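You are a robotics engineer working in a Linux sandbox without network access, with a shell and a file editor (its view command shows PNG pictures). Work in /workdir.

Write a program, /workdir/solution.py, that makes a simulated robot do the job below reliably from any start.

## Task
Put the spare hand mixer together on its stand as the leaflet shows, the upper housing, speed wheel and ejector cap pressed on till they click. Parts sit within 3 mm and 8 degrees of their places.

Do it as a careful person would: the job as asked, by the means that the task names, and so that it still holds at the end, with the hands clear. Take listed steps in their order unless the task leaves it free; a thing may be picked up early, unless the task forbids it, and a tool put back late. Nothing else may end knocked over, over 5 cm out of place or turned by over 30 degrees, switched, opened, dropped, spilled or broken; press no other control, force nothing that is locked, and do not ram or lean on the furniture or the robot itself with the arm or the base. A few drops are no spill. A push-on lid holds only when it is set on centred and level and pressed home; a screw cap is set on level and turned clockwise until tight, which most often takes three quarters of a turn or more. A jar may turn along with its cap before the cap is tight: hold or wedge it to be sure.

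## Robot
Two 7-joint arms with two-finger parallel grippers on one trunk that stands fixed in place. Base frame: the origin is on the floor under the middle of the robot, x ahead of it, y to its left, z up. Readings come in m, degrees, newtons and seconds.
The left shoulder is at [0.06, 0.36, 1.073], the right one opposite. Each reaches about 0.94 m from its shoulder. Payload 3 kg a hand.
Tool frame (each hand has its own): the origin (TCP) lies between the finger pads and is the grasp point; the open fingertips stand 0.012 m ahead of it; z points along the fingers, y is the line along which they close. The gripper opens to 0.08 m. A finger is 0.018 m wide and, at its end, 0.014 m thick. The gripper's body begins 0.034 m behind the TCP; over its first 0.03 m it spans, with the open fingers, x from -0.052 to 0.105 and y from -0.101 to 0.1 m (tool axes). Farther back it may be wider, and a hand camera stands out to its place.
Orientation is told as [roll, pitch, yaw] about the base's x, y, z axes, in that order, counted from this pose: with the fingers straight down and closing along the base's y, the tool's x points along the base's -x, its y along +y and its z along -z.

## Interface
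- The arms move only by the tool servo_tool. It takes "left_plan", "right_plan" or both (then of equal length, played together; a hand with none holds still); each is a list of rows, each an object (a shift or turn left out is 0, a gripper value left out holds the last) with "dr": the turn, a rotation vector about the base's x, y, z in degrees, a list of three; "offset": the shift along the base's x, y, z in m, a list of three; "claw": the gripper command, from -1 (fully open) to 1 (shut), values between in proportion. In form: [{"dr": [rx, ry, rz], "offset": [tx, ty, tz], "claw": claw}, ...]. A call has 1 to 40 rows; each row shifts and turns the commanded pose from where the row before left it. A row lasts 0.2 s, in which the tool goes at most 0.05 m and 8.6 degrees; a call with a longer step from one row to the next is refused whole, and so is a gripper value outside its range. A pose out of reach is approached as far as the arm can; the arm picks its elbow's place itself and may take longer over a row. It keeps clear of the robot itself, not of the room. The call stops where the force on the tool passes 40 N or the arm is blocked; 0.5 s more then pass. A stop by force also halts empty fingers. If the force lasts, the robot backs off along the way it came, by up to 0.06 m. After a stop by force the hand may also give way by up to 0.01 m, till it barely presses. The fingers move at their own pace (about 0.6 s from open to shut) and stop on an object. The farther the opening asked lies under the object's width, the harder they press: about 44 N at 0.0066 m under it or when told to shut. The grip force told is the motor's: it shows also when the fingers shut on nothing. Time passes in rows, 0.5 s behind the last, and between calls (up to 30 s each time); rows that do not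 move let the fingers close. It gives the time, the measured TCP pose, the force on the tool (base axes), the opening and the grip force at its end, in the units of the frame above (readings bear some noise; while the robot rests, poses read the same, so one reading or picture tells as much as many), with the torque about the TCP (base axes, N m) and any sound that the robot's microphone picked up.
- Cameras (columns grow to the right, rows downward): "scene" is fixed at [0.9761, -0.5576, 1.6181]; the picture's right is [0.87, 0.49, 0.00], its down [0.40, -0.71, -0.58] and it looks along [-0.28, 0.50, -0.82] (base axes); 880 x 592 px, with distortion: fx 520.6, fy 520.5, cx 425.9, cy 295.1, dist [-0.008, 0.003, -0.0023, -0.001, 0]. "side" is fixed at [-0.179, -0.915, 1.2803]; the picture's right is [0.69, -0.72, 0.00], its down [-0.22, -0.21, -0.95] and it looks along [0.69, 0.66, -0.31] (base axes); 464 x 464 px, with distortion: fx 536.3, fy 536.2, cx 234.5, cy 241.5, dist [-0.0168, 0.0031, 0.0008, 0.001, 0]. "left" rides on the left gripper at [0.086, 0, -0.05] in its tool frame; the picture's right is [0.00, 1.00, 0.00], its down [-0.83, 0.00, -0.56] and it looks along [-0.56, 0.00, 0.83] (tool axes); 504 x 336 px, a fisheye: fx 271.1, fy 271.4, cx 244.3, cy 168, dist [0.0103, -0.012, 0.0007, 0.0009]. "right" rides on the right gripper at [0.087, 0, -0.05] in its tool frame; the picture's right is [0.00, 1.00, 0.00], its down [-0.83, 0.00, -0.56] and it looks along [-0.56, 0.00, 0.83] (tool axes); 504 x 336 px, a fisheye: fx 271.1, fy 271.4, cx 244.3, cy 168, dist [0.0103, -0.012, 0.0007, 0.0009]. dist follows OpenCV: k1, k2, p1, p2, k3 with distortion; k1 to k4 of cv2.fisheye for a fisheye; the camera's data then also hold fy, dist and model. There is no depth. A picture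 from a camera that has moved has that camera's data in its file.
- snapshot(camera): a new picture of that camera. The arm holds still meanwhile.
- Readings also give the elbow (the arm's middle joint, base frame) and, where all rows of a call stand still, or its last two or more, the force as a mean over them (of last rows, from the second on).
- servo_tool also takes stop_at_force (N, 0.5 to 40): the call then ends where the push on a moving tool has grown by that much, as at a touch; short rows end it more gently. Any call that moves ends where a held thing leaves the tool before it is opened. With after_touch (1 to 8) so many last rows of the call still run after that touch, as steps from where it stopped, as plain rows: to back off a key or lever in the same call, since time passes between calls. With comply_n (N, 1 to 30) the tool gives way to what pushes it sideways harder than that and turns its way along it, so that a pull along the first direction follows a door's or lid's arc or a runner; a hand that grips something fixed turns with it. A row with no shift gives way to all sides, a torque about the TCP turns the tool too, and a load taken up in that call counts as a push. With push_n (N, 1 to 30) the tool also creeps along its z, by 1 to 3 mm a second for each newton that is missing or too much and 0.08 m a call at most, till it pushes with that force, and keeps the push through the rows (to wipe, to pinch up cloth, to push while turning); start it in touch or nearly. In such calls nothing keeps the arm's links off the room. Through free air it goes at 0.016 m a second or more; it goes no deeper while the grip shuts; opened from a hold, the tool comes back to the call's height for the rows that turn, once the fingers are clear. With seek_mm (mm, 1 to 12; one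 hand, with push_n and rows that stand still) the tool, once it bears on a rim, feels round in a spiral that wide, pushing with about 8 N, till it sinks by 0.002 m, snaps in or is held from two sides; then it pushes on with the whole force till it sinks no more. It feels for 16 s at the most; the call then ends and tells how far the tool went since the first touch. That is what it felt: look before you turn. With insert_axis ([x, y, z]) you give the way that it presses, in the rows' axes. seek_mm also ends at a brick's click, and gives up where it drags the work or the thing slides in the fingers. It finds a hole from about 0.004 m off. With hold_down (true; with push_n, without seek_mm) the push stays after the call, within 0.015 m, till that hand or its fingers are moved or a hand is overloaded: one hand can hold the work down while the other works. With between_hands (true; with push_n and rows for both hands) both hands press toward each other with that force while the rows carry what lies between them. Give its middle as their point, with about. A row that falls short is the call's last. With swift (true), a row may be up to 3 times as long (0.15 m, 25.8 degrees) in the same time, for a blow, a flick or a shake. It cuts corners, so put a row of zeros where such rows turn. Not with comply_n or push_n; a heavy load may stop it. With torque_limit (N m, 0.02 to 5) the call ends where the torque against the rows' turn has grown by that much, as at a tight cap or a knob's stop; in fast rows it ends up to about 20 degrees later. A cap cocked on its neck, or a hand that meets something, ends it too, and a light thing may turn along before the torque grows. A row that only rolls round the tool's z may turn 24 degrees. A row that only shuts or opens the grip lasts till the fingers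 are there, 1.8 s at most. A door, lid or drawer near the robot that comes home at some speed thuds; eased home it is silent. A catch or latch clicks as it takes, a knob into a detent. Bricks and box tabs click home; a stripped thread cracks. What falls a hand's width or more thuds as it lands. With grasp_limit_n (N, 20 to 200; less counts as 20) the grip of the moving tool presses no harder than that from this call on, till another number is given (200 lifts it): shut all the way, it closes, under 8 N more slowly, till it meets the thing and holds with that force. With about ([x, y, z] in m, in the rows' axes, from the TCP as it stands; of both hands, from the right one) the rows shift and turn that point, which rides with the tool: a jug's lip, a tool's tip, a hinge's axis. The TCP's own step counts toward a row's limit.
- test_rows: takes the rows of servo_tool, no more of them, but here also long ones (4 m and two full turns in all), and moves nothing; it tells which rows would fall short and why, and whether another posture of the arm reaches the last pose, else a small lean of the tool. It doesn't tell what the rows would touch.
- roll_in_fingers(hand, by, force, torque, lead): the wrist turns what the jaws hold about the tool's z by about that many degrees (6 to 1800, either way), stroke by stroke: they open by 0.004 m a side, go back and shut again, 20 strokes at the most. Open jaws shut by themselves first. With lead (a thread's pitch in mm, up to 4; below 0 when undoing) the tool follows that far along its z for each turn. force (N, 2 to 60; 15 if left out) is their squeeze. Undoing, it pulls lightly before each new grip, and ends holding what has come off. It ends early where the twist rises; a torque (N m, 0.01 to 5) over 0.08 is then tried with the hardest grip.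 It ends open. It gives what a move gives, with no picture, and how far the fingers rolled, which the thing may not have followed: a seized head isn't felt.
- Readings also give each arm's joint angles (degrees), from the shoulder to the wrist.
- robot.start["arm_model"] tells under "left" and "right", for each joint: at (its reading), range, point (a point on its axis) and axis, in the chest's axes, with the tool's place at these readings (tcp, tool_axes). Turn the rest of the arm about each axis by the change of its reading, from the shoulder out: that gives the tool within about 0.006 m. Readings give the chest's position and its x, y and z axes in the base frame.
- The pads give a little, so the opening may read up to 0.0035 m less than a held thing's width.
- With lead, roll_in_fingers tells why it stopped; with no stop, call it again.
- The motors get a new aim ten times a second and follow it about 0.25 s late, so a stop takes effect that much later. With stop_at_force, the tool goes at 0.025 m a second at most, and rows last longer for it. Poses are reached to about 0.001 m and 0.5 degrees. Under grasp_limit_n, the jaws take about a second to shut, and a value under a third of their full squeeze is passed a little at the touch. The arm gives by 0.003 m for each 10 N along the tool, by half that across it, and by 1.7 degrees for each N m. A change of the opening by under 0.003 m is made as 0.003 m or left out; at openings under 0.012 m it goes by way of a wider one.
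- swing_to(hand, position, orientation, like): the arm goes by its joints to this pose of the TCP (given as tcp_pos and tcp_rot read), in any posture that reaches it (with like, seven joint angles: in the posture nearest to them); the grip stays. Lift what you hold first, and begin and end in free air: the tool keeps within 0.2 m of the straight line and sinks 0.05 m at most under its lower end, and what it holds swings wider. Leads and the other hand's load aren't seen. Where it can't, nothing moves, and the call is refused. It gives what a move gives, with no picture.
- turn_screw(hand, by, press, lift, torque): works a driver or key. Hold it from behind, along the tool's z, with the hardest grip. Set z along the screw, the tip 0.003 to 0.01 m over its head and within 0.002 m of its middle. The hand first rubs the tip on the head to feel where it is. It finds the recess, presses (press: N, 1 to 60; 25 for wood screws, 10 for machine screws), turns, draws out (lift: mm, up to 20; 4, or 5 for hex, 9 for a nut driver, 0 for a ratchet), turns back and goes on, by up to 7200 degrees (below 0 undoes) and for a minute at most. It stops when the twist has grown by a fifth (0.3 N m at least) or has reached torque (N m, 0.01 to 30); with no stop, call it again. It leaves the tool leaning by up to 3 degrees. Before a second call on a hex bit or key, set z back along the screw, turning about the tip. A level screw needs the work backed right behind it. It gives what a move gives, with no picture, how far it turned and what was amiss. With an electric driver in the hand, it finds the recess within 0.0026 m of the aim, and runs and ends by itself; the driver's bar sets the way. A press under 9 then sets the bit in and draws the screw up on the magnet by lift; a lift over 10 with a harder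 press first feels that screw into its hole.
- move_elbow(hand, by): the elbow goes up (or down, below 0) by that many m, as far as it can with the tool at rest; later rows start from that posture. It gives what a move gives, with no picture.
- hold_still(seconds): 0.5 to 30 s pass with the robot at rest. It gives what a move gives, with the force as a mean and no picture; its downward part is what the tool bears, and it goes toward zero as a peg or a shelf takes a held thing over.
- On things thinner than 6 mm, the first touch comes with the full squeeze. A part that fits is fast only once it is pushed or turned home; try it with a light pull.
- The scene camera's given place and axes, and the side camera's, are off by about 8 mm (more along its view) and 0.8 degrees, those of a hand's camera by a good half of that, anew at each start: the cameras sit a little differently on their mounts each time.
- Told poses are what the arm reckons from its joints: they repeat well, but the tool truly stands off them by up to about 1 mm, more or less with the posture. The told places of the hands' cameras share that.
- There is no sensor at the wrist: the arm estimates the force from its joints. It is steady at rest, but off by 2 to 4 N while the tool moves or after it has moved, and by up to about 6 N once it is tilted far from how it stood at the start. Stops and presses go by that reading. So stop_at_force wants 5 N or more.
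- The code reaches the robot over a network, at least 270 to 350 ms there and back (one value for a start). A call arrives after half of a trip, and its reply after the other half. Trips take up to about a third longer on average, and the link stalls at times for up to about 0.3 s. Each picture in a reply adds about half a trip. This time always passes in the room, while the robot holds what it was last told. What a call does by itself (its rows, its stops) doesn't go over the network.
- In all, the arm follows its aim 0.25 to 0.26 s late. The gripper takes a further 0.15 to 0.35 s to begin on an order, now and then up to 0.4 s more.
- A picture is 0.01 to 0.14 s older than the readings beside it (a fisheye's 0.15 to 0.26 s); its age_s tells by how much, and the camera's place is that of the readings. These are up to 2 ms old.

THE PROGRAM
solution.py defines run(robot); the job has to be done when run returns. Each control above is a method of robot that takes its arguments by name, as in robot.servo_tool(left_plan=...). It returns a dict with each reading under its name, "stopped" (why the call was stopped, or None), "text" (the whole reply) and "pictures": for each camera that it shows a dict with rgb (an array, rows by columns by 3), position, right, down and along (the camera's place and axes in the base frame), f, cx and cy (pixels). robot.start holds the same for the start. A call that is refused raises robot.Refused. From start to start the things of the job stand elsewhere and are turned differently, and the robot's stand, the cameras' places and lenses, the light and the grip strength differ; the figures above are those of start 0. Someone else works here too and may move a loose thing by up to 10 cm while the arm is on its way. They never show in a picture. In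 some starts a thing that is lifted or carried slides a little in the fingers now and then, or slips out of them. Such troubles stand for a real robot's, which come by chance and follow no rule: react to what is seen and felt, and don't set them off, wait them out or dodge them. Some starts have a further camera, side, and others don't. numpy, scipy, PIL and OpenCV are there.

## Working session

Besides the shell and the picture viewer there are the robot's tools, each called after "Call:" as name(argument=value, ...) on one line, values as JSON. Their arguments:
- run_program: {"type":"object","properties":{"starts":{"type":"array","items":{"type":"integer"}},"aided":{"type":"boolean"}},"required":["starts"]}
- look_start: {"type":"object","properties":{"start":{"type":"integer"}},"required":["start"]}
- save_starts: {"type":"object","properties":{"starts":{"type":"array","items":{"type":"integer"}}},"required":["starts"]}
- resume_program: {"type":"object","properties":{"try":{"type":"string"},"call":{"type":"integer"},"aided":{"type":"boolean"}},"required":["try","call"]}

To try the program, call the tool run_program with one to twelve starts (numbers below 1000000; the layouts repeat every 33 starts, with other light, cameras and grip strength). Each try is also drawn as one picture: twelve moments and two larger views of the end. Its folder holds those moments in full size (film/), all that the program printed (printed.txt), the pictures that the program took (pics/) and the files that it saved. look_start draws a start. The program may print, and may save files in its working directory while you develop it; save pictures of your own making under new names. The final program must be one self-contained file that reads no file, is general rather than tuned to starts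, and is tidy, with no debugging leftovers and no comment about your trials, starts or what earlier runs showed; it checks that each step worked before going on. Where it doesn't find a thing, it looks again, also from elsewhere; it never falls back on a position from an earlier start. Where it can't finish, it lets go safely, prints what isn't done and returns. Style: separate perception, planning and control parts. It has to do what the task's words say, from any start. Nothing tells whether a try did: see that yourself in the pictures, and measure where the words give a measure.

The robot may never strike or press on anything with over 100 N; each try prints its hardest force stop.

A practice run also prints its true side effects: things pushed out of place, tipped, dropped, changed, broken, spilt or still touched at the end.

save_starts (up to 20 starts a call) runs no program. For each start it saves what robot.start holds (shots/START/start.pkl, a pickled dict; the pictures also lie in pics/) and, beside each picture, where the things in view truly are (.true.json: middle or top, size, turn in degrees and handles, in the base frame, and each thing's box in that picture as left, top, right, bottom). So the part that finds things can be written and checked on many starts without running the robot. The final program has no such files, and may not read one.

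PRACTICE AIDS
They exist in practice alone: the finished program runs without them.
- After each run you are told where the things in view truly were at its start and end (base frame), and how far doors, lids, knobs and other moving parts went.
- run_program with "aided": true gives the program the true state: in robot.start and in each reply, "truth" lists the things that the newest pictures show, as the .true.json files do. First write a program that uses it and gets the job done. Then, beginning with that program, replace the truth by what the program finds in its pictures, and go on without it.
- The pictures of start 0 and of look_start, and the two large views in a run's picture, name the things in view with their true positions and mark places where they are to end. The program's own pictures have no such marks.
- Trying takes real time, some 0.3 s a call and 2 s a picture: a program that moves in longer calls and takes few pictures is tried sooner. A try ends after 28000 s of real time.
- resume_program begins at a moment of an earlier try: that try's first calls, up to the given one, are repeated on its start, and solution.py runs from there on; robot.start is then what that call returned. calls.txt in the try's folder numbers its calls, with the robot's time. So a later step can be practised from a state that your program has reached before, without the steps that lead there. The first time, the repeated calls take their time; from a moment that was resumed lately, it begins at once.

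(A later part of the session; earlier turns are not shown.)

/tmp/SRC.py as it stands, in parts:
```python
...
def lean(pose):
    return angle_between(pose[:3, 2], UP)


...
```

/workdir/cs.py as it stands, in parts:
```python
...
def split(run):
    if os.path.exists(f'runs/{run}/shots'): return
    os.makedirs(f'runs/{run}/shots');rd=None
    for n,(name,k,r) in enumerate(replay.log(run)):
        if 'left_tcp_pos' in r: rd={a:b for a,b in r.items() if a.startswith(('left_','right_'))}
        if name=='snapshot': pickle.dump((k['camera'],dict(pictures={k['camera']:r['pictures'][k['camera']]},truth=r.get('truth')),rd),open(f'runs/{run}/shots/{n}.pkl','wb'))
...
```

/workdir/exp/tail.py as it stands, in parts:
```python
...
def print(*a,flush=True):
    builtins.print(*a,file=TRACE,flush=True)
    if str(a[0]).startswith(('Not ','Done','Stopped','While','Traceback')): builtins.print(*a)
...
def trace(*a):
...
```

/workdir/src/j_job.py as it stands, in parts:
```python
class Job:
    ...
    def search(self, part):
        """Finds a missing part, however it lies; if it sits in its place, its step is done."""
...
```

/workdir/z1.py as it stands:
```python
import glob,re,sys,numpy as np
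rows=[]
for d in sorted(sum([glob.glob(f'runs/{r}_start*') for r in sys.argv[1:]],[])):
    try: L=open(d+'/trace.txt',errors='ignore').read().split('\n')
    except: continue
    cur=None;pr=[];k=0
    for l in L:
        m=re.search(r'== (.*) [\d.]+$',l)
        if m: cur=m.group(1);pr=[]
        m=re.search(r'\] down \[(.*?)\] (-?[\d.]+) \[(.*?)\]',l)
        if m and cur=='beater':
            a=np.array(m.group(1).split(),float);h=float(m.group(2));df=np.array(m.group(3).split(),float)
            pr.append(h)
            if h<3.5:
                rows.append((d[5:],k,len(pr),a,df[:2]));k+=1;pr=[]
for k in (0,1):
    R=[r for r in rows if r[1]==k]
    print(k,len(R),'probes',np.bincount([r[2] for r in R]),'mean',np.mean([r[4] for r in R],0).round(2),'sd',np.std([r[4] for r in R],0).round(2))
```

Call:
run_program(starts=[420,453,5,1,12,24,7,9], aided=true)

```text
start 420: the program ran to its end; ended at 974 s after 230 calls; force stops 0; side effects: none; picture: runs/035_start420/film.png
truly, at the start (base frame, m): lower mixer housing middle [0.612, 0.173, 0.757], turned -85.0 degrees; worm wheel middle [0.789, 0.218, 0.77], turned -65.0 degrees; brush holder middle [0.729, -0.355, 0.758], turned -96.0 degrees; spare beater middle [0.84, 0.291, 0.819], turned -65.0 degrees; worm wheel middle [0.814, 0.164, 0.77], turned -65.0 degrees; brush holder middle [0.65, -0.376, 0.758], turned -62.0 degrees; spare beater middle [0.874, 0.219, 0.819], turned -65.0 degrees; mixer motor middle [0.59, -0.067, 0.758], turned -89.0 degrees; speed switch middle [0.645, -0.33, 0.759], turned -73.0 degrees; ejector yoke middle [0.645, -0.227, 0.752], turned -129.0 degrees; ejector spring middle [0.766, 0.268, 0.756], turned -65.0 degrees; upper mixer housing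 middle [0.824, -0.384, 0.791], turned -85.0 degrees; speed wheel middle [0.687, -0.313, 0.747], turned -89.0 degrees; ejector cap middle [0.743, -0.439, 0.749], turned -128.0 degrees; mixer stand middle [0.764, -0.106, 0.763], turned -90.0 degrees
truly, at the end (base frame, m): lower mixer housing middle [0.765, -0.09, 0.777], turned -90.0 degrees; worm wheel middle [0.789, 0.218, 0.77], turned -65.0 degrees; brush holder middle [0.729, -0.355, 0.758], turned -96.0 degrees; spare beater middle [0.792, -0.208, 0.831], turned -91.0 degrees; worm wheel middle [0.814, 0.164, 0.77], turned -65.0 degrees; brush holder middle [0.65, -0.376, 0.758], turned -62.0 degrees; spare beater middle [0.736, -0.208, 0.831], turned 89.0 degrees; mixer motor middle [0.59, -0.067, 0.758], turned -89.0 degrees; speed switch middle [0.645, -0.33, 0.759], turned -73.0 degrees; ejector yoke middle [0.645, -0.227, 0.752], turned -129.0 degrees; ejector spring middle [0.766, 0.268, 0.756], turned -65.0 degrees; upper mixer housing middle [0.765, -0.09, 0.84], turned -90.0 degrees; speed wheel middle [0.687, -0.313, 0.747], turned -89.0 degrees; ejector cap middle [0.743, -0.439, 0.749], turned -128.0 degrees
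Done: the mixer is assembled.

start 453: the program ran to its end; ended at 603 s after 180 calls; force stops 0; side effects: none; picture: runs/035_start453/film.png
truly, at the start (base frame, m): lower mixer housing middle [0.612, 0.173, 0.757], turned -85.0 degrees; worm wheel middle [0.789, 0.218, 0.77], turned -65.0 degrees; brush holder middle [0.729, -0.355, 0.758], turned -96.0 degrees; spare beater middle [0.84, 0.291, 0.819], turned -65.0 degrees; worm wheel middle [0.814, 0.164, 0.77], turned -65.0 degrees; brush holder middle [0.65, -0.376, 0.758], turned -62.0 degrees; spare beater middle [0.874, 0.219, 0.819], turned -65.0 degrees; mixer motor middle [0.59, -0.067, 0.758], turned -89.0 degrees; speed switch middle [0.645, -0.33, 0.759], turned -73.0 degrees; ejector yoke middle [0.645, -0.227, 0.752], turned -129.0 degrees; ejector spring middle [0.766, 0.268, 0.756], turned -65.0 degrees; upper mixer housing middle [0.824, -0.384, 0.791], turned -85.0 degrees; speed wheel middle [0.687, -0.313, 0.747], turned -89.0 degrees; ejector cap middle [0.743, -0.439, 0.749], turned -128.0 degrees; mixer stand middle [0.764, -0.106, 0.763], turned -90.0 degrees; leaflet middle [1.059, -0.163, 0.873], turned -101.0 degrees
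truly, at the end (base frame, m): lower mixer housing middle [0.764, -0.09, 0.777], turned -90.0 degrees; worm wheel middle [0.789, 0.218, 0.77], turned -65.0 degrees; brush holder middle [0.729, -0.355, 0.758], turned -96.0 degrees; spare beater middle [0.792, -0.208, 0.831], turned -90.0 degrees; worm wheel middle [0.814, 0.164, 0.77], turned -65.0 degrees; brush holder middle [0.65, -0.376, 0.758], turned -62.0 degrees; spare beater middle [0.736, -0.208, 0.831], turned -91.0 degrees; mixer motor middle [0.59, -0.067, 0.758], turned -89.0 degrees; speed switch middle [0.645, -0.33, 0.759], turned -73.0 degrees; ejector yoke middle [0.645, -0.227, 0.752], turned -129.0 degrees; ejector spring middle [0.766, 0.268, 0.756], turned -65.0 degrees; upper mixer housing middle [0.764, -0.09, 0.84], turned -90.0 degrees; speed wheel middle [0.687, -0.313, 0.747], turned -89.0 degrees; ejector cap middle [0.743, -0.439, 0.749], turned -128.0 degrees
Done: the mixer is assembled.

start 5: the program ran to its end; ended at 504 s after 154 calls; force stops 0; side effects: none; picture: runs/035_start5/film.png
truly, at the start (base frame, m): lower mixer housing middle [0.614, 0.129, 0.757], turned -93.0 degrees; worm wheel middle [0.785, 0.236, 0.77], turned -70.0 degrees; brush holder middle [0.639, -0.291, 0.758], turned -56.0 degrees; spare beater middle [0.842, 0.305, 0.819], turned -70.0 degrees; worm wheel middle [0.806, 0.18, 0.77], turned -70.0 degrees; brush holder middle [0.586, -0.283, 0.758], turned -122.0 degrees; spare beater middle [0.87, 0.23, 0.819], turned -70.0 degrees; mixer motor middle [0.61, -0.119, 0.758], turned -94.0 degrees; speed switch middle [0.662, -0.435, 0.759], turned -89.0 degrees; ejector yoke middle [0.61, -0.237, 0.752], turned -75.0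 degrees; ejector spring middle [0.766, 0.288, 0.756], turned -70.0 degrees; upper mixer housing middle [0.884, -0.341, 0.791], turned -85.0 degrees; speed wheel middle [0.666, -0.182, 0.747], turned -54.0 degrees; ejector cap middle [0.749, -0.38, 0.749], turned -55.0 degrees; mixer stand middle [0.764, -0.106, 0.763], turned -90.0 degrees; drying board middle [0.831, 0.226, 0.756], turned -70.0 degrees
truly, at the end (base frame, m): lower mixer housing middle [0.765, -0.09, 0.777], turned -90.0 degrees; worm wheel middle [0.785, 0.236, 0.77], turned -70.0 degrees; brush holder middle [0.639, -0.291, 0.758], turned -56.0 degrees; spare beater middle [0.792, -0.208, 0.831], turned -91.0 degrees; worm wheel middle [0.806, 0.18, 0.77], turned -70.0 degrees; brush holder middle [0.586, -0.283, 0.758], turned -122.0 degrees; spare beater middle [0.737, -0.208, 0.831], turned 179.0 degrees; mixer motor middle [0.61, -0.119, 0.758], turned -94.0 degrees; speed switch middle [0.662, -0.435, 0.759], turned -89.0 degrees; ejector yoke middle [0.61, -0.237, 0.752], turned -75.0 degrees; ejector spring middle [0.766, 0.288, 0.756], turned -70.0 degrees; upper mixer housing middle [0.765, -0.09, 0.84], turned -90.0 degrees; speed wheel middle [0.666, -0.182, 0.747], turned -54.0 degrees; ejector cap middle [0.749, -0.38, 0.749], turned -55.0 degrees
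Done: the mixer is assembled.

start 1: the program ran to its end; ended at 412 s after 137 calls; force stops 0; side effects: none; picture: runs/035_start1/film.png
truly, at the start (base frame, m): lower mixer housing middle [0.636, 0.214, 0.757], turned -100.0 degrees; worm wheel middle [0.785, 0.269, 0.77], turned -81.0 degrees; brush holder middle [0.598, -0.306, 0.758], turned -65.0 degrees; spare beater middle [0.854, 0.325, 0.819], turned -81.0 degrees; worm wheel middle [0.794, 0.21, 0.77], turned -81.0 degrees; brush holder middle [0.641, -0.345, 0.758], turned -114.0 degrees; spare beater middle [0.866, 0.246, 0.819], turned -81.0 degrees; mixer motor middle [0.637, 0.001, 0.758], turned -122.0 degrees; speed switch middle [0.642, -0.422, 0.759], turned -76.0 degrees; ejector yoke middle [0.651, -0.207, 0.752], turned -74.0 degrees; ejector spring middle [0.777, 0.323, 0.756], turned -81.0 degrees; upper mixer housing middle [0.848, -0.417, 0.791], turned -67.0 degrees; speed wheel middle [0.666, -0.309, 0.747], turned -75.0 degrees; ejector cap middle [0.713, -0.448, 0.749], turned -102.0 degrees; mixer stand middle [0.764, -0.106, 0.763], turned -90.0 degrees; drying board middle [0.828, 0.25, 0.756], turned -81.0 degrees
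truly, at the end (base frame, m): lower mixer housing middle [0.765, -0.09, 0.777], turned -90.0 degrees; worm wheel middle [0.785, 0.269, 0.77], turned -81.0 degrees; brush holder middle [0.598, -0.306, 0.758], turned -65.0 degrees; spare beater middle [0.792, -0.208, 0.831], turned -177.0 degrees; worm wheel middle [0.794, 0.21, 0.77], turned -81.0 degrees; brush holder middle [0.641, -0.345, 0.758], turned -114.0 degrees; spare beater middle [0.737, -0.208, 0.831], turned 179.0 degrees; mixer motor middle [0.637, 0.001, 0.758], turned -122.0 degrees; speed switch middle [0.642, -0.422, 0.759], turned -76.0 degrees; ejector yoke middle [0.651, -0.207, 0.752], turned -74.0 degrees; ejector spring middle [0.777, 0.323, 0.756], turned -81.0 degrees; upper mixer housing middle [0.765, -0.09, 0.84], turned -90.0 degrees; speed wheel middle [0.666, -0.309, 0.747], turned -75.0 degrees; ejector cap middle [0.713, -0.448, 0.749], turned -102.0 degrees
Done: the mixer is assembled.

start 12: the program ran to its end; ended at 420 s after 146 calls; force stops 0; side effects: none; picture: runs/035_start12/film.png
truly, at the start (base frame, m): lower mixer housing middle [0.62, 0.163, 0.757], turned -101.0 degrees; worm wheel middle [0.794, 0.178, 0.77], turned -82.0 degrees; brush holder middle [0.567, -0.203, 0.758], turned -90.0 degrees; spare beater middle [0.865, 0.233, 0.819], turned -82.0 degrees; worm wheel middle [0.802, 0.119, 0.77], turned -82.0 degrees; brush holder middle [0.667, -0.306, 0.758], turned -120.0 degrees; spare beater middle [0.875, 0.154, 0.819], turned -82.0 degrees; mixer motor middle [0.603, -0.075, 0.758], turned -90.0 degrees; speed switch middle [0.623, -0.327, 0.759], turned -121.0 degrees; ejector yoke middle [0.664, -0.257, 0.752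], turned -109.0 degrees; ejector spring middle [0.787, 0.233, 0.756], turned -82.0 degrees; upper mixer housing middle [0.825, -0.407, 0.791], turned -75.0 degrees; speed wheel middle [0.716, -0.308, 0.747], turned -76.0 degrees; ejector cap middle [0.693, -0.442, 0.749], turned -76.0 degrees; mixer stand middle [0.764, -0.106, 0.763], turned -90.0 degrees
truly, at the end (base frame, m): lower mixer housing middle [0.765, -0.09, 0.777], turned -90.0 degrees; worm wheel middle [0.794, 0.178, 0.77], turned -82.0 degrees; brush holder middle [0.567, -0.203, 0.758], turned -90.0 degrees; spare beater middle [0.737, -0.208, 0.831], turned -180.0 degrees; worm wheel middle [0.802, 0.119, 0.77], turned -82.0 degrees; brush holder middle [0.667, -0.306, 0.758], turned -120.0 degrees; spare beater middle [0.792, -0.208, 0.831], turned -178.0 degrees; mixer motor middle [0.603, -0.075, 0.758], turned -90.0 degrees; speed switch middle [0.623, -0.327, 0.759], turned -121.0 degrees; ejector yoke middle [0.664, -0.257, 0.752], turned -109.0 degrees; ejector spring middle [0.787, 0.233, 0.756], turned -82.0 degrees; upper mixer housing middle [0.765, -0.09, 0.84], turned -90.0 degrees; speed wheel middle [0.716, -0.308, 0.747], turned -76.0 degrees; ejector cap middle [0.693, -0.442, 0.749], turned -76.0 degrees
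Done: the mixer is assembled.

start 24: the program ran to its end; ended at 497 s after 146 calls; force stops 0; side effects: none; picture: runs/035_start24/film.png
truly, at the start (base frame, m): lower mixer housing middle [0.612, 0.173, 0.757], turned -85.0 degrees; worm wheel middle [0.789, 0.218, 0.77], turned -65.0 degrees; brush holder middle [0.729, -0.355, 0.758], turned -96.0 degrees; spare beater middle [0.84, 0.291, 0.819], turned -65.0 degrees; worm wheel middle [0.814, 0.164, 0.77], turned -65.0 degrees; brush holder middle [0.65, -0.376, 0.758], turned -62.0 degrees; spare beater middle [0.874, 0.219, 0.819], turned -65.0 degrees; mixer motor middle [0.59, -0.067, 0.758], turned -89.0 degrees; speed switch middle [0.645, -0.33, 0.759], turned -73.0 degrees; ejector yoke middle [0.645, -0.227, 0.752], turned -129.0 degrees; ejector spring middle [0.766, 0.268, 0.756], turned -65.0 degrees; upper mixer housing middle [0.824, -0.384, 0.791], turned -85.0 degrees; speed wheel middle [0.687, -0.313, 0.747], turned -89.0 degrees; ejector cap middle [0.743, -0.439, 0.749], turned -128.0 degrees; mixer stand middle [0.764, -0.106, 0.763], turned -90.0 degrees
truly, at the end (base frame, m): lower mixer housing middle [0.764, -0.09, 0.777], turned -90.0 degrees; worm wheel middle [0.789, 0.218, 0.77], turned -65.0 degrees; brush holder middle [0.729, -0.355, 0.758], turned -96.0 degrees; spare beater middle [0.792, -0.208, 0.831], turned -180.0 degrees; worm wheel middle [0.814, 0.164, 0.77], turned -65.0 degrees; brush holder middle [0.65, -0.376, 0.758], turned -62.0 degrees; spare beater middle [0.736, -0.208, 0.831], turned -90.0 degrees; mixer motor middle [0.59, -0.067, 0.758], turned -89.0 degrees; speed switch middle [0.645, -0.33, 0.759], turned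 -73.0 degrees; ejector yoke middle [0.645, -0.227, 0.752], turned -129.0 degrees; ejector spring middle [0.766, 0.268, 0.756], turned -65.0 degrees; upper mixer housing middle [0.764, -0.09, 0.84], turned -90.0 degrees; speed wheel middle [0.687, -0.313, 0.747], turned -89.0 degrees; ejector cap middle [0.743, -0.439, 0.749], turned -128.0 degrees
Done: the mixer is assembled.

start 7: the program ran to its end; ended at 388 s after 123 calls; force stops 0; side effects: none; picture: runs/035_start7/film.png
truly, at the start (base frame, m): lower mixer housing middle [0.658, 0.183, 0.757], turned -82.0 degrees; worm wheel middle [0.78, 0.223, 0.77], turned -99.0 degrees; brush holder middle [0.687, -0.356, 0.758], turned -67.0 degrees; spare beater middle [0.863, 0.255, 0.819], turned -99.0 degrees; worm wheel middle [0.77, 0.164, 0.77], turned -99.0 degrees; brush holder middle [0.604, -0.336, 0.758], turned -88.0 degrees; spare beater middle [0.85, 0.176, 0.819], turned -99.0 degrees; mixer motor middle [0.62, -0.019, 0.758], turned -110.0 degrees; speed switch middle [0.585, -0.389, 0.759], turned -86.0 degrees; ejector yoke middle [0.6, -0.145, 0.752], turned -102.0 degrees; ejector spring middle [0.789, 0.277, 0.756], turned -99.0 degrees; upper mixer housing middle [0.84, -0.422, 0.791], turned -89.0 degrees; speed wheel middle [0.668, -0.256, 0.747], turned -109.0 degrees; ejector cap middle [0.832, -0.295, 0.749], turned -113.0 degrees; mixer stand middle [0.764, -0.106, 0.763], turned -90.0 degrees; drying board middle [0.815, 0.192, 0.756], turned -99.0 degrees
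truly, at the end (base frame, m): lower mixer housing middle [0.765, -0.09, 0.777], turned -90.0 degrees; worm wheel middle [0.78, 0.223, 0.77], turned -99.0 degrees; brush holder middle [0.687, -0.356, 0.758], turned -67.0 degrees; spare beater middle [0.792, -0.208, 0.831], turned -180.0 degrees; worm wheel middle [0.77, 0.164, 0.77], turned -99.0 degrees; brush holder middle [0.604, -0.336, 0.758], turned -88.0 degrees; spare beater middle [0.737, -0.208, 0.831], turned -180.0 degrees; mixer motor middle [0.62, -0.019, 0.758], turned -110.0 degrees; speed switch middle [0.585, -0.389, 0.759], turned -86.0 degrees; ejector yoke middle [0.6, -0.145, 0.752], turned -102.0 degrees; ejector spring middle [0.789, 0.277, 0.756], turned -99.0 degrees; upper mixer housing middle [0.765, -0.09, 0.84], turned -90.0 degrees; speed wheel middle [0.668, -0.256, 0.747], turned -109.0 degrees; ejector cap middle [0.832, -0.295, 0.749], turned -113.0 degrees
Done: the mixer is assembled.

start 9: the program ran to its end; ended at 431 s after 143 calls; force stops 0; side effects: none; picture: runs/035_start9/film.png
truly, at the start (base frame, m): lower mixer housing middle [0.641, 0.209, 0.757], turned -90.0 degrees; worm wheel middle [0.779, 0.197, 0.77], turned -100.0 degrees; brush holder middle [0.678, -0.25, 0.758], turned -101.0 degrees; spare beater middle [0.863, 0.228, 0.819], turned -100.0 degrees; worm wheel middle [0.768, 0.138, 0.77], turned -100.0 degrees; brush holder middle [0.595, -0.341, 0.758], turned -78.0 degrees; spare beater middle [0.849, 0.149, 0.819], turned -100.0 degrees; mixer motor middle [0.62, -0.014, 0.758], turned -90.0 degrees; speed switch middle [0.647, -0.453, 0.759], turned -102.0 degrees; ejector yoke middle [0.656, -0.122, 0.752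], turned -114.0 degrees; ejector spring middle [0.788, 0.251, 0.756], turned -100.0 degrees; upper mixer housing middle [0.849, -0.414, 0.791], turned -64.0 degrees; speed wheel middle [0.625, -0.22, 0.747], turned -79.0 degrees; ejector cap middle [0.671, -0.376, 0.749], turned -89.0 degrees; mixer stand middle [0.764, -0.106, 0.763], turned -90.0 degrees; drying board middle [0.814, 0.165, 0.756], turned -100.0 degrees
truly, at the end (base frame, m): lower mixer housing middle [0.765, -0.09, 0.777], turned -90.0 degrees; worm wheel middle [0.779, 0.197, 0.77], turned -100.0 degrees; brush holder middle [0.678, -0.25, 0.758], turned -101.0 degrees; spare beater middle [0.792, -0.208, 0.831], turned -177.0 degrees; worm wheel middle [0.768, 0.138, 0.77], turned -100.0 degrees; brush holder middle [0.595, -0.341, 0.758], turned -78.0 degrees; spare beater middle [0.736, -0.208, 0.831], turned 178.0 degrees; mixer motor middle [0.62, -0.014, 0.758], turned -90.0 degrees; speed switch middle [0.647, -0.453, 0.759], turned -102.0 degrees; ejector yoke middle [0.656, -0.122, 0.752], turned -114.0 degrees; ejector spring middle [0.788, 0.251, 0.756], turned -100.0 degrees; upper mixer housing middle [0.765, -0.09, 0.84], turned -90.0 degrees; speed wheel middle [0.625, -0.22, 0.747], turned -79.0 degrees; ejector cap middle [0.671, -0.376, 0.749], turned -89.0 degrees
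Done: the mixer is assembled.
```

```bash
cd /workdir; python z1.py 035; grep -aE "leans|Setback" runs/035_start*/trace.txt | cut -c10-130; sed -n '/== beater/,$p' runs/035_start420/trace.txt | grep -avE "^ \[|down|leans|nudged|pinched" | cut -c1-170 | head -60
```

```text
0 8 probes [0 5 1 1 0 1] mean [-0.34 -0.32] sd [0.44 0.78]
1 7 probes [0 6 0 0 0 1] mean [-0.07  0.31] sd [0.17 1.06]
start1/trace.txt:[93]   leans 0.55 [ 0.2 -0.4] err[ 0.7 -0.2 -0. ] yaw2 lean0/0
start1/trace.txt:[126]   leans 0.60 [0.2 1.7] err[ 1.5  0.1 -0.2] yaw1 lean2/2
start1/trace.txt:[133]   leans 0.62 [ 0.1 -0.5] err[ 0.5 -0.6 -0.2] yaw-0 lean1/0
start12/trace.txt:[97]   leans 0.61 [-0.1 -0.3] err[ 0.5 -0.9 -0.3] yaw-1 lean0/0
start12/trace.txt:[142]   leans 0.58 [ 0.5 -0.5] err[ 0.7 -0.9 -0.2] yaw0 lean1/0
start24/trace.txt:Setback: the beater does not show clearly.
start24/trace.txt:[102]   leans 0.51 [-0.1 -0.6] err[ 0.2 -1.5 -0.3] yaw-0 lean1/0
start24/trace.txt:[135]   leans 0.53 [-2.2 -0.5] err[ 0.9 -1.3 -0.3] yaw1 lean2/2
start24/trace.txt:[142]   leans 0.51 [ 0.5 -0.5] err[ 1.2 -1.2 -0.3] yaw-0 lean1/0
start420/trace.txt:[85]   leans 0.61 [0.7 1.2] err[-0.4 -0.  -0.5] yaw0 lean1/1
start420/trace.txt:Setback: the right hand did not get to where it was sent (stopped in row 1 (left hand): the held thing
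start420/trace.txt:Setback: the beater has slipped out.
start420/trace.txt:[219]   leans 0.58 [ 2.  -1.5] err[ 1.2 -0.4 -0.4] yaw1 lean2/2
start420/trace.txt:[226]   leans 0.63 [ 0.3 -0. ] err[ 1.5 -0.4 -0.3] yaw1 lean0/0
start453/trace.txt:Setback: the lower housing has slipped out.
start453/trace.txt:Setback: the lower housing is not where it was.
start453/trace.txt:[122]   leans 0.59 [ 0.7 -1.4] err[-0.2 -0.2 -0.3] yaw0 lean2/2
start453/trace.txt:[129]   leans 0.58 [ 0.3 -0.5] err[ 0.3 -1.2 -0.4] yaw-0 lean1/0
start453/trace.txt:[161]   leans 0.57 [ 0.4 -2.7] err[ 1.2 -0.8 -0.3] yaw1 lean3/3
start453/trace.txt:[169]   leans 0.58 [-0.1  2.1] err[ 1.4 -0.7 -0.2] yaw2 lean2/3
start453/trace.txt:[176]   leans 0.59 [ 0.1 -0. ] err[ 1.1 -0.5 -0.3] yaw-0 lean0/0
start5/trace.txt:[108]   leans 0.40 [-1.5 -1.4] err[ 0.1 -1.9 -0.4] yaw-0 lean2/2
start5/trace.txt:[115]   leans 0.46 [0.1 0.1] err[-0.  -1.1 -0.3] yaw-1 lean0/0
start5/trace.txt:[150]   leans 0.47 [ 1.1 -0.1] err[ 0.4 -0.6 -0.3] yaw0 lean1/0
start7/trace.txt:[83]   leans 0.50 [0.1 0. ] err[ 0.4 -0.4 -0.2] yaw1 lean0/0
start7/trace.txt:[113]   leans 0.52 [-1.3  1.2] err[ 1.5 -0.8 -0.4] yaw1 lean2/3
start7/trace.txt:[120]   leans 0.58 [ 0.2 -1.1] err[-0.4 -1.8 -0.3] yaw1 lean1/0
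start9/trace.txt:[87]   leans 0.52 [-2.3  1.4] err[-0.5 -0.4 -0.3] yaw-1 lean3/3
start9/trace.txt:[94]   leans 0.56 [-0.8  2.1] err[-0.2 -0.5 -0.3] yaw-2 lean2/3
start9/trace.txt:[101]   leans 0.52 [ 0.4 -0.3] err[ 0.  -0.4 -0.3] yaw3 lean1/0
start9/trace.txt:[132]   leans 0.61 [-0.   2.3] err[ 0.5 -0.3 -0.5] yaw1 lean2/3
start9/trace.txt:[139]   leans 0.60 [ 0.4 -0.4] err[ 1.2 -0.6 -0.4] yaw1 lean1/0
[50] == beater 152.90
[52] parent [0.55] err[ 0.4 -0.5  0.3] yaw0 lean0/0
[52] plan left 0.00 (45, 0.0, 'pass', 15.0) [ 0.2 -0.7 -0.6] [[  0.8   0.   -0.6]
[55] pre [0.58, 0.51] err[ 1.5 -3.2 -0.2] yaw-7 lean1/2 [-2.6 -3.1  0.  -0.2  1.2  0.1]
[57] at part 0.33 [ 0.   0.5 -0.1  0.  -0.2 -0.1]
[58] gripped 43.50 45 [ 0.1 -0.  -0.   0.   0.  -0. ]
[61]   in hand 0.59 [ 0.4 -0.2 -0.3  0.9 -0.5  1.1] err[ 0.5 -2.8 -0.4] yaw-6 lean1/1
[61]   taker 1.78 [-0.1  1.  -0.1] [ 0.1 -0.8 -0.6]
[64]   taker sees [0.59] [-0.2  0.7  0.8  0.3 -0.2  1.2] err[-0.  -2.4  0.5] yaw-5 lean1/1
[66] at part 0.01 [-0.3 -0.1 -0.1 -0.  -0.1 -0.2]
[67] gripped 4.30 6 [ 0.3 -0.  -0.2  0.   0.  -0. ]
[73]   in hand 0.47 [ 1.6  0.1  1.1  0.  -0.   0.5] err[-0.3 -0.8  1.5] yaw0 lean0/0
[85]   confirm beater 0.61 [-0.2 -1.  -0.5 -0.7 -0.7 -0.6] err[-0.8 -0.4 -0.7] yaw0 lean1/1
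[85] == beater 257.10
[85] plan left 0.04 (45, 0.0, 'pass', 15.0) [ 0.3 -0.7 -0.6] [[  0.8   0.   -0.6]
[88] pre [0.57, 0.55] err[ 1.5 -4.7 -0.2] yaw-11 lean1/2 [  0.5  -3.3  -0.   -0.4   0.3 -11.4]
[90] at part 0.04 [ 0.6 -0.5  0.8 -0.   0.1 -0. ]
[91] gripped 43.50 45 [ 1.  -0.   0.2 -0.   0.   0. ]
[94]   in hand 0.34 [-0.1 -2.2  0.6  0.1 -3.1 -0.2] err[ -4.6 -81.  169. ] yaw-4 lean3/82
[94]   taker 3.25 [-0.1  1.  -0. ] [ 0.1 -0.8 -0.6]
    [95] STOP stopped in row 1 (left hand): the held thing left the tool; the commanded pose is now the measured one
    [95] heard: thud
Setback: the right hand did not get to where it was sent (stopped in row 1 (left hand): the held thing left the tool; the commanded pose is now the measured one).
[95] == beater 293.40
Setback: the beater has slipped out.
[96] == beater 294.80
[103] traces [692.4  42. ] [[875. 220. 770.]
[110] retrieve [875. 220. 770.] 0.27 err[ 141.4 -161.5   32.9] yaw-17 lean82/82
[116] retrieve [821.  91. 749.] 0.26 err[ 24.8 295.6 -79.9] yaw17 lean82/1
[122] retrieve [695. 226. 809.] 0.33 err[  50.4 -213.3   16.9] yaw7 lean72/82
[128] traces [673.8  45. ] [[860. 214. 779.]
[132] retrieve [857. 148. 806.] 0.28 err[  70.2 -233.     4.5] yaw-10 lean77/82
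[136] traces [931.2  45. ] [[929.2 139.  752. ]
[140] retrieve [929.2 139.  752. ] 0.27 err[ 165.4 -220.9   40.7] yaw34 lean127/82
[144] retrieve [899.2 226.  752. ] 0.26 err[ 173.9 -162.5    7.1] yaw-35 lean82/82
[151] traces [ 673.8 -245. ] [[ 641. -334.  767.]
[157] retrieve [ 641. -334.  767.] 0.16 err[-153.9  -95.5  -16.5] yaw-21 lean154/1
[163] retrieve [ 632. -220.  755.] 0.23 err[-136.2  -44.6  -73.7] yaw-39 lean89/1
[169] retrieve [ 641. -292.  833.] 0.22 err[-153.   -41.7  -27.9] yaw-37 lean147/1
[176] traces [673.8 335. ] [[713. 381. 755.]
[183] retrieve [713. 381. 755.] 0.56 err[ 0.1 -1.8 -0.3] yaw-17 lean82/82
[183] plan left 6.65 (33, 6.0, 'pass', 15.0) [ 0.2  0.1 -1. ] [[  0.7   0.7  -0.3]
[186] pre [0.54] err[-0.6 -2.4  0.1] yaw-17 lean82/82 [-0.8 -0.4 -0.  -0.4  0.1  0.2]
[189] at part -0.19 [ 0.  -0.  -0.2 -0.4 -0.2  0.3]
[190] gripped 31.60 33 [-0.1  0.  -0.1  0.   0.1  0. ]
[191]   taken 0.52 [ 0.  -0.2 -1.9  1.2  3.3  0.4] err[-1.8 -2.5 -4.1] yaw3 lean78/82
[195]   in hand 0.46 [ 1.4  0.7  0.4 -0.  -2.  -2.1] err[ 0.7 -2.5  1.4] yaw2 lean2/3
[195]   taker 3.35 [ 0.1  1.  -0.1] [ 0.5 -0.7 -0.4]
[199]   taker sees [0.57] [-3.2 -1.  -1.2  0.2  0.8 -1. ] err[-0.5 -2.8  0.1] yaw1 lean3/3
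[202] at part 0.28 [-0.7 -0.3 -0.6  0.  -0.1 -0.1]
[203] gripped 4.30 6 [ 0.5  0.   0.1  0.   0.1 -0. ]
[209]   in hand 0.41 [ 1.6 -0.1  1.4 -0.  -0.6  0.6] err[-0.3 -2.   1.5] yaw1 lean1/1
[226]   confirm beater 0.64 [-0.  -0.5 -0.2 -0.2  0.5 -0.3] err[ 0.1 -1.1 -0.4] yaw1 lean1/0
[229] parent [0.43] err[ 1.  -0.7  0.3] yaw-0 lean0/0
[229]   confirm beater 0.68 [ 0.2 -0.5  0.4  0.1 -0.3 -0.2] err[-0.3 -0.3  0.2] yaw0 lean0/0
Done: the mixer is assembled.
```

```bash
cd /workdir; cat > z2.py <<'E'
import glob,re,sys,numpy as np
rows=[]
for d in sorted(sum([glob.glob(f'runs/{r}_start*') for r in sys.argv[1:]],[])):
    try: L=open(d+'/trace.txt',errors='ignore').read().split('\n')
    except: continue
    cur=None
    for l in L:
        m=re.search(r'== (.*) [\d.]+$',l)
        if m: cur=m.group(1)
        m=re.search(r'\[(\d+)\] pre \[(.*?)\] err\[(.*?)\] yaw(-?\d+) lean(\d+)/(\d+) \[(.*?)\]',l)
        if m and cur=='beater' and int(m.group(6))<10:
            e=np.array(m.group(3).split(),float);df=np.array(m.group(7).split(),float)
            rows.append((d[5:],m.group(1),m.group(2),e,int(m.group(4)),df))
Y=np.array([r[4] for r in rows]);B=Y-np.array([r[5][5] for r in rows]);B=(B+45)%90-45
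print(len(rows),'after',np.percentile(abs(Y),[50,75,90,97,100]),'before',np.percentile(abs(B),[50,75,90,97,100]).round(1))
for r,b in zip(rows,B):
    if abs(r[4])>4 or abs(b)>6: print(r[0],r[1],r[2],r[3],r[4],round(b),r[5])
E
python z2.py 024 025 026 027 028 034 035; ls runs/035_start420/pics | sed -n 1,40p | tr '\n' ' '
```

```text
102 after [ 1.    3.    7.9  19.82 43.  ] before [ 0.9  3.4  8.3 19.8 44.3]
024_start201 40 0.47 [-0.1  0.1 -0.1] -6 0 [ 0.2 -0.8  0.   0.9 -0.1 -5.5]
025_start334 325 0.74 [ 2.3  0.9 -0.1] 0 10 [ 2.1  1.3  0.   0.  -0.2 -9.7]
025_start341 305 0.55 [ 0.8 -0.2 -0.2] 10 8 [-4.4  2.2 -0.  -0.4  0.   2. ]
026_start340 304 0.7 [ 0.5 -0.9 -0.2] 0 -7 [-1.6 -0.2  0.  -0.7 -0.1  7. ]
026_start346 296 0.69 [-0.1 -0.8 -0.1] 0 -12 [-2.  -0.   0.   0.  -0.3 11.6]
026_start350 372 0.51 [ 4.5 -5.1 -0.2] 43 44 [-4.4 -5.4  0.  -0.5  0.5 -1.3]
026_start351 291 0.5 [ 3.6 -0.  -0.2] -14 -8 [ 1.4 -1.  -0.  -0.2 -0.2 -5.7]
027_start337 280 0.53, 0.4 [ 0.9 -0.1 -0.2] 1 7 [ 0.8  0.9  0.   0.7 -0.2 -5.7]
027_start354 378 0.51, 0.42 [-0.3 -2.2 -0.2] -3 -6 [-2.4 -4.8 -0.  -0.1 -0.   3.4]
027_start355 393 0.42, 0.38 [-1.9  1.7 -0.2] -8 -1 [-4.   0.7  0.   0.1  0.5 -7.2]
027_start355 431 0.57, 0.46 [ 4.2  0.2 -0.2] -9 -9 [ 0.7  0.5  0.   0.4  0.1 -0.4]
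027_start358 439 0.5, 0.36 [ 0.4 -0.  -0.1] 0 8 [ 1.8 -0.3  0.   0.1 -0.6 -7.6]
027_start359 371 0.46, 0.43 [ 0.4 -3.7 -0.2] -11 -9 [-3.3 -4.3  0.  -0.4  0.7 -1.7]
027_start359 438 0.53, 0.38 [ 1.1  0.7 -0.2] -6 -1 [-0.2  1.6  0.   0.1  0.2 -4.7]
027_start361 722 0.63, 0.43 [ 2.   0.8 -0.2] -2 -6 [-0.2  0.  -0.  -0.1  0.   4.5]
027_start361 810 0.3 [172.7 -21.9 -36.9] 33 34 [-2.2 -2.7 -0.  -0.1  0.1 -1.3]
027_start362 392 0.57, 0.42 [ 2.4  0.7 -0.1] 7 0 [-0.4  1.5  0.  -0.7 -0.3  7. ]
034_start24 54 0.6, 0.5 [ 0.2 -2.7 -0.2] -8 -8 [-3.6 -3.8 -0.  -0.3  1.  -0.4]
034_start24 110 0.61, 0.52 [-0.2 -3.3 -0.2] 7 1 [-2.4 -2.7 -0.  -0.1  0.8  6.1]
034_start57 90 0.56, 0.5 [-0.6 -1.6 -0.2] -3 -7 [-4.  -2.2 -0.   0.1  0.8  3.9]
035_start1 96 0.56, 0.39 [ 2.7  0.9 -0.2] -5 -5 [-0.6 -0.3 -0.   0.4  0.1  0.1]
035_start24 54 0.52, 0.53 [-0.9 -0.3 -0.2] 20 -12 [-4.6 -1.5 -0.   0.1  1.6 31.5]
035_start24 56 0.53, 0.55 [ 2.1 -2.4 -0.2] -36 20 [ 2.9 -1.9 -0.   0.8  0.6 33.9]
035_start24 58 0.5, 0.61 [ 3.7 -0.8 -0.2] 4 -36 [ 1.4  2.5  0.   1.5  0.6 39.8]
035_start420 55 0.58, 0.51 [ 1.5 -3.2 -0.2] -7 -7 [-2.6 -3.1  0.  -0.2  1.2  0.1]
035_start420 88 0.57, 0.55 [ 1.5 -4.7 -0.2] -11 0 [  0.5  -3.3  -0.   -0.4   0.3 -11.4]
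035_start453 90 0.57, 0.55 [ 0.8 -0.3 -0.2] -4 -8 [-2.6 -0.4  0.   0.1  0.7  4.4]
035_start5 77 0.6, 0.46 [ 0.1 -3.4 -0.2] 6 0 [-3.6 -3.3  0.  -0.2  1.   5.7]
000_left.json 000_left.png 000_right.json 000_right.png 000_scene.json 000_scene.png 000_side.json 000_side.png 003_left.json 003_left.png 005_left.json 005_left.png 010_right.json 010_right.png 013_right.json 013_right.png 015_right.json 015_right.png 018_right.json 018_right.png 025_right.json 025_right.png 030_right.json 030_right.png 040_right.json 040_right.png 043_right.json 043_right.png 046_right.json 046_right.png 051_right.json 051_right.png 055_right.json 055_right.png 066_right.json 066_right.png 069_right.json 069_right.png 073_left.json 073_left.png 
```

```bash
cd /workdir; cat src/e_fit.py; sed -n 1,200p cs.py | head -70; cat y4.py | head -50
```

```text
class Edges:
    """The edges of a body that a view shows, and where the picture has them."""

    def __init__(self, view, body, others=(), most=3000):
        self.view, self.body = view, body
        pose, shape = body.placed(view.tools), body.kind.shape
        facing = shape.edges_seen_from(apply(inverse(pose), view.eye))
        points, tangents, weights, outward = (values[::len(values) // most + 1] for values in facing)
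        keep = ~shape.hides(apply(inverse(pose), view.eye), points)
        whole = weights[keep].sum()
        keep &= view.shows(view.project(apply(pose, points)))
        for blocker in (*others, *view.fingers):
            if blocker is not body:
                back = inverse(blocker.placed(view.tools))
                keep[keep] = ~blocker.kind.shape.hides(apply(back, view.eye), apply(back @ pose, points[keep]))
        self.points, self.in_sight = points[keep], weights[keep].sum() / (whole + 1e-9)
        world = apply(pose, self.points)
        self.pixels = view.project(world)
        run = view.project(world + 0.5 * tangents[keep] @ pose[:3, :3].T) - self.pixels
        self.weights = weights[keep] * np.minimum(1, np.linalg.norm(run, axis=1) * shape.spacing / 1.5)
        self.along = unit(run)
        self.across = self.along[:, ::-1] * [1, -1]
        out = view.project(world + 0.5 * outward[keep] @ pose[:3, :3].T) - self.pixels
        self.inward = -self.across * np.sign(np.sum(out * self.across, axis=1, keepdims=True))
        self.found, self.trust = np.zeros(len(world)), np.zeros(len(world))

    def mean(self, values):
        return np.tensordot(self.weights.astype(np.float32), values, 1) / (self.weights.sum() + 1e-3)

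    def strengths(self, offsets):
        """How sharply the colour changes across each edge point, at these offsets in pixels."""
        ends = np.r_[offsets - 0.25, offsets[-1] + 0.25]
        line = self.pixels[:, None] + ends[None, :, None] * self.across[:, None]
        profile = sum(sample(self.view.light, line + k * self.along[:, None]) for k in (-1.2, 0, 1.2)) / 3
        gain = 255 / GAMMA * (profile.mean(axis=1, keepdims=True) + 0.005) ** (1 / GAMMA - 1)
        return np.linalg.norm(np.diff(profile, axis=1) * gain, axis=2) * 2 / self.view.grain

    def match(self, reach):
        """Picks the likeliest picture edge within reach pixels of each point."""
        if len(self.points):
            offsets = np.arange(-np.ceil(reach) - 0.5, np.ceil(reach) + 0.75, 0.5)
            strength = self.strengths(offsets)
            before, middle, after = strength[:, :-2], strength[:, 1:-1], strength[:, 2:]
            crest = (middle >= before) & (middle > after)
            value = crest * middle ** 2 / (middle ** 2 + 25) * middle ** 0.25
            best = np.argmax(value * np.exp(-(offsets[1:-1] / reach) ** 2), axis=1)
            a, b, c, crest = (v[np.arange(len(best)), best] for v in (before, middle, after, crest))
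            self.found = offsets[1:-1][best] + 0.25 * crest * (a - c) / np.minimum(a - 2 * b + c, -1e-6)
            self.trust = crest * b ** 2 / (b ** 2 + 25)
        return self

    def assume(self, pixel_shift):
        self.found, self.trust = self.across @ pixel_shift, np.ones(len(self.points))
        return self

    def scores(self, reach, by_colour=True):
        """The evidence for the edges, and for the body's colour inside them, under each shift of the picture."""
        def windows(image, pixels, *layer):
            column, row = (np.round(pixels).astype(int) + MARGIN - reach).T
            return sliding_window_view(image, (2 * reach + 1,) * 2, axis=(-2, -1))[(*layer, row, column)]

        direction = np.round(np.arctan2(self.across[:, 1], self.across[:, 0]) / np.pi * 8).astype(int) % 8
        scores = self.mean(windows(self.view.ridges, self.pixels, direction))
        if by_colour:
            mask = np.pad(self.view.coloured(self.body.kind.colours), MARGIN)
            inside, outside = (self.mean(windows(mask, self.pixels + k * self.inward)) for k in (2, -2))
            scores = scores + 0.4 * inside - 0.2 * outside
        return scores

    def misses(self):
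        """The distances in pixels to the matched edges, the points, and the distances' slopes by them."""
        world = apply(self.body.placed(self.view.tools), self.points)
        moved = self.view.project(world + np.r_[np.zeros((1, 3)), 0.1 * np.eye(3)][:, None])
        offset = np.sum((moved - self.pixels) * self.across, axis=2)
        return offset[0] - self.found, world, (offset[1:] - offset[0]).T / 0.1

    def support(self):
        """The share of the edges that the picture confirms; many edges of one direction count for less."""
        self.match(2)
        weights = self.weights / np.sqrt(np.abs(self.across @ self.across.T) ** 16 @ self.weights + 1e-6)
        return float(weights @ (self.trust * np.exp(-(self.found / 1.2) ** 2)) / (weights.sum() + 1e-3))

    def likeness(self):
        """From 0 to 1: how well the picture shows this body here, by its edges and its colours."""
        colours, rim = self.body.kind.colours, self.inward.any(axis=1)
        if self.weights.sum() < 5 or not rim.any():
            return 0.0
        if STEEL in colours:
            return self.support()
        inside, outside = (sample(self.view.coloured(colours), (self.pixels + k * self.inward)[None])[0]
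                           for k in (2, -4))
        within = self.view.covered([self.body])
        beyond = rim & (sample(within, (self.pixels - 4 * self.inward)[None])[0] == 0)
        spill = outside[beyond].mean() if beyond.any() else 0.0
        return float(self.support() * min(1.0, self.mean(inside) / 0.6) * min(1.0, 1.3 - spill))


def pose_slopes(slopes, points, body, tools):
    """The slopes of picture distances by a shift and a turn of the body in its frame."""
    origin, axes = body.placed(tools)[:3, 3], body.frame(tools)[:3, :3]
    return np.c_[slopes @ axes, np.radians(np.cross(points - origin, slopes)) @ axes]


def solve(matched, unknowns, tolerance=100.0):
    """Moves the unknown bodies and cameras so that the edges come to lie where they were found."""
    slot = {unknown: slice(6 * i, 6 * i + 6) for i, unknown in enumerate(unknowns)}
    firmness = np.concatenate([unknown.spread ** -2 for unknown in unknowns])
    for _ in range(3):
        normal = np.diag(firmness)
        pull = firmness * np.concatenate([difference(u.prior, u.pose) for u in unknowns])
        for edges in matched:
            miss, world, slopes = edges.misses()
            jacobian = np.zeros((len(miss), len(pull)))
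            body, view = edges.body, edges.view
            for unknown, sign in ((body, 1), (body.carrier, 1), (view.camera, -1), (view.sway, -1)):
                if unknown in slot:
                    jacobian[:, slot[unknown]] = sign * pose_slopes(slopes, world, unknown, view.tools)
            weight = edges.weights * edges.trust / (1 + (miss / tolerance) ** 2) ** 2
            normal += jacobian.T @ (jacobian * weight[:, None])
            pull -= jacobian.T @ (weight * miss)
        step = np.linalg.solve(normal, pull)
        for unknown in unknowns:
            unknown.pose = nudged(unknown.pose, step[slot[unknown]])


def fit(sightings, unknowns, others=(), reaches=(4, 3, 2, 2)):
    """Matches and solves the (view, body) sightings in turn, each time within fewer pixels."""
    for reach in reaches:
        solve([Edges(view, body, others).match(reach) for view, body in sightings], unknowns, 0.35 * reach)


def peak(scores):
    """The shift at which a square of scores is highest, and that score."""
    row, column = np.unravel_index(np.argmax(scores), scores.shape)
    return np.array([column, row]) - len(scores) // 2, scores[row, column]
"""offline perception cases"""
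from dev import *
import replay,os,functools
K={k.name:k for k in list(globals().values()) if isinstance(k,Kind)}
@functools.lru_cache(1)
def getlog(run): return replay.log(run)
def cases(run):
    f=open(f'runs/{run}/cases.pkl','rb');C=[]
    while True:
        try: c=pickle.load(f);c['run']=run;C.append(c)
        except Exception: return C
def runs(pat=''): return [r for r in sorted(os.listdir('runs')) if pat in r and os.path.exists(f'runs/{r}/cases.pkl')]
def kindname(c):
    a=c['args'][0];return c['st']['bodies'][a[1]][0] if a[0]=='body' else a[1]
def setup(c):
    st=c['st'];bench=Bench();bench.level=st['level']
    B=[Body(K[n],p) for n,p,*_ in st['bodies']]
    for b,(n,p,ca,h,s) in zip(B,st['bodies']): b.carrier=B[ca] if isinstance(ca,int) else ca;b.height=h;b.strayed=s
    bench.bodies=B;bench.missing=[Body(K[n],p) for n,p in st['missing']];V=[]
    for n,(told,pose,tint) in zip(c['n'],c['cams']):
        h,r,rd=pickle.load(open(f"runs/{c['run']}/shots/{n}.pkl",'rb'))
        cam=Camera(r['pictures'][h],h,np.eye(4));cam.told,cam.pose,cam.table_tint=told,pose,tint
        v=View(r['pictures'][h],cam,rd_tools(rd),1000*rd[h+'_gripper_width']);v.truth=r.get('truth') or [];v.rgb=r['pictures'][h]['rgb'];v.n=n;V.append(v)
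    A=[B[a[1]] if a[0]=='body' else Body(K[a[1]],a[2]) if a[0]=='loose' else K[a[1]] if a[0]=='kind' else a[1] for a in c['args']]
    return bench,V,A
def err(b,V):
    T=V[-1].tools;c=b.centre(T);ts=[t for v in V for t in v.truth if KIND.get(t['name']) is b.kind]
    if not ts: return np.full(3,np.nan),np.nan
    t=min(ts,key=lambda t:np.linalg.norm(1000*np.array(t['centre'])-c));return c-1000*np.array(t['centre']),t.get('tilt',0)
def crop(v,c,r,k):
    p=v.project(np.array([c],float))[0];R=int(r*v.scale(np.array(c,float)))
    x,y=p.round().astype(int);im=np.pad(v.rgb,((300,300),(300,300),(0,0)))[y+300-R:y+300+R,x+300-R:x+300+R]
    im=cv2.resize(bright(im,.8),(k,k),interpolation=cv2.INTER_CUBIC);return np.ascontiguousarray(im[::-1,::-1])
def split(run):
    if os.path.exists(f'runs/{run}/shots'): return
    os.makedirs(f'runs/{run}/shots');rd=None
    for n,(name,k,r) in enumerate(replay.log(run)):
        if 'left_tcp_pos' in r: rd={a:b for a,b in r.items() if a.startswith(('left_','right_'))}
        if name=='snapshot': pickle.dump((k['camera'],dict(pictures={k['camera']:r['pictures'][k['camera']]},truth=r.get('truth')),rd),open(f'runs/{run}/shots/{n}.pkl','wb'))
def select(f=None,kind=None,by=None,pat=''):
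    out=[]
    for run in runs(pat):
        split(run);out+=[c for c in cases(run) if (not f or c['f']==f) and (not kind or kindname(c) in kind) and (not by or c['by'] in by) and 0 not in c['n'] and c['n']]
    return out
def tag(c): return f"{c['run'][1:3]}_{c['run'][9:]}:{c['n'][-1]}"
from y2 import *
from multiprocessing import Pool
import re
H=[]
for pat in ('025_','026_','027_','028_','030_'): H+=select('refit_held',['beater'],['seat'],pat)
def one(c):
    hs=[h for h in H if h['run']==c['run'] and h['n'][0]<c['n'][0]];h=hs[-1]
    bench,v,b,st,t,seat=prep(c);s0=st.pose@seat;bench.refit(v,st,SETTLED);after=(st.pose@seat-s0)[:2,3]
    bench,V,A=setup(h);st=bench.all(STAND)[0];s0=st.pose@seat;val=bench.refit(V[0],st,SETTLED);over=(st.pose@seat-s0)[:2,3]
    n=0;D=[]
    for l in open(f"runs/{c['run']}/trace.txt",errors='ignore'):
        m=re.match(r'\[(\d+)\] down \[(.*?)\] (\S+) \[(.*?)\]',l)
        if m and h['n'][0]<int(m[1])<c['n'][0]: D.append((np.array(m[2].split(),float),float(m[3])))
    return tag(c),val,over,after,len(D),D[-1][0],t['tilt']
R=Pool(2).map(one,C)
O=np.array([r[2] for r in R]);A=np.array([r[3] for r in R]);print('over',O.mean(0),O.std(0),'after',A.mean(0),A.std(0),'diff sd',(O-A).std(0),'val',min(r[1] for r in R),np.mean([r[1] for r in R]))
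for r in R:
    if r[4]>1: print(r[0],r[2].round(1),r[3].round(1),r[4],r[5],r[6],end=' | ')
print();k=np.array([r[4]==1 for r in R]);print('first try',k.sum(),O[k].mean(0),'others',O[~k].mean(0));u=np.array([r[6]==0 for r in R]);print('upright',O[u&k].mean(0),np.linalg.norm(O[u&k],axis=1).mean(),'leaning',O[~u&k].mean(0),np.linalg.norm(O[~u&k],axis=1).mean())
```

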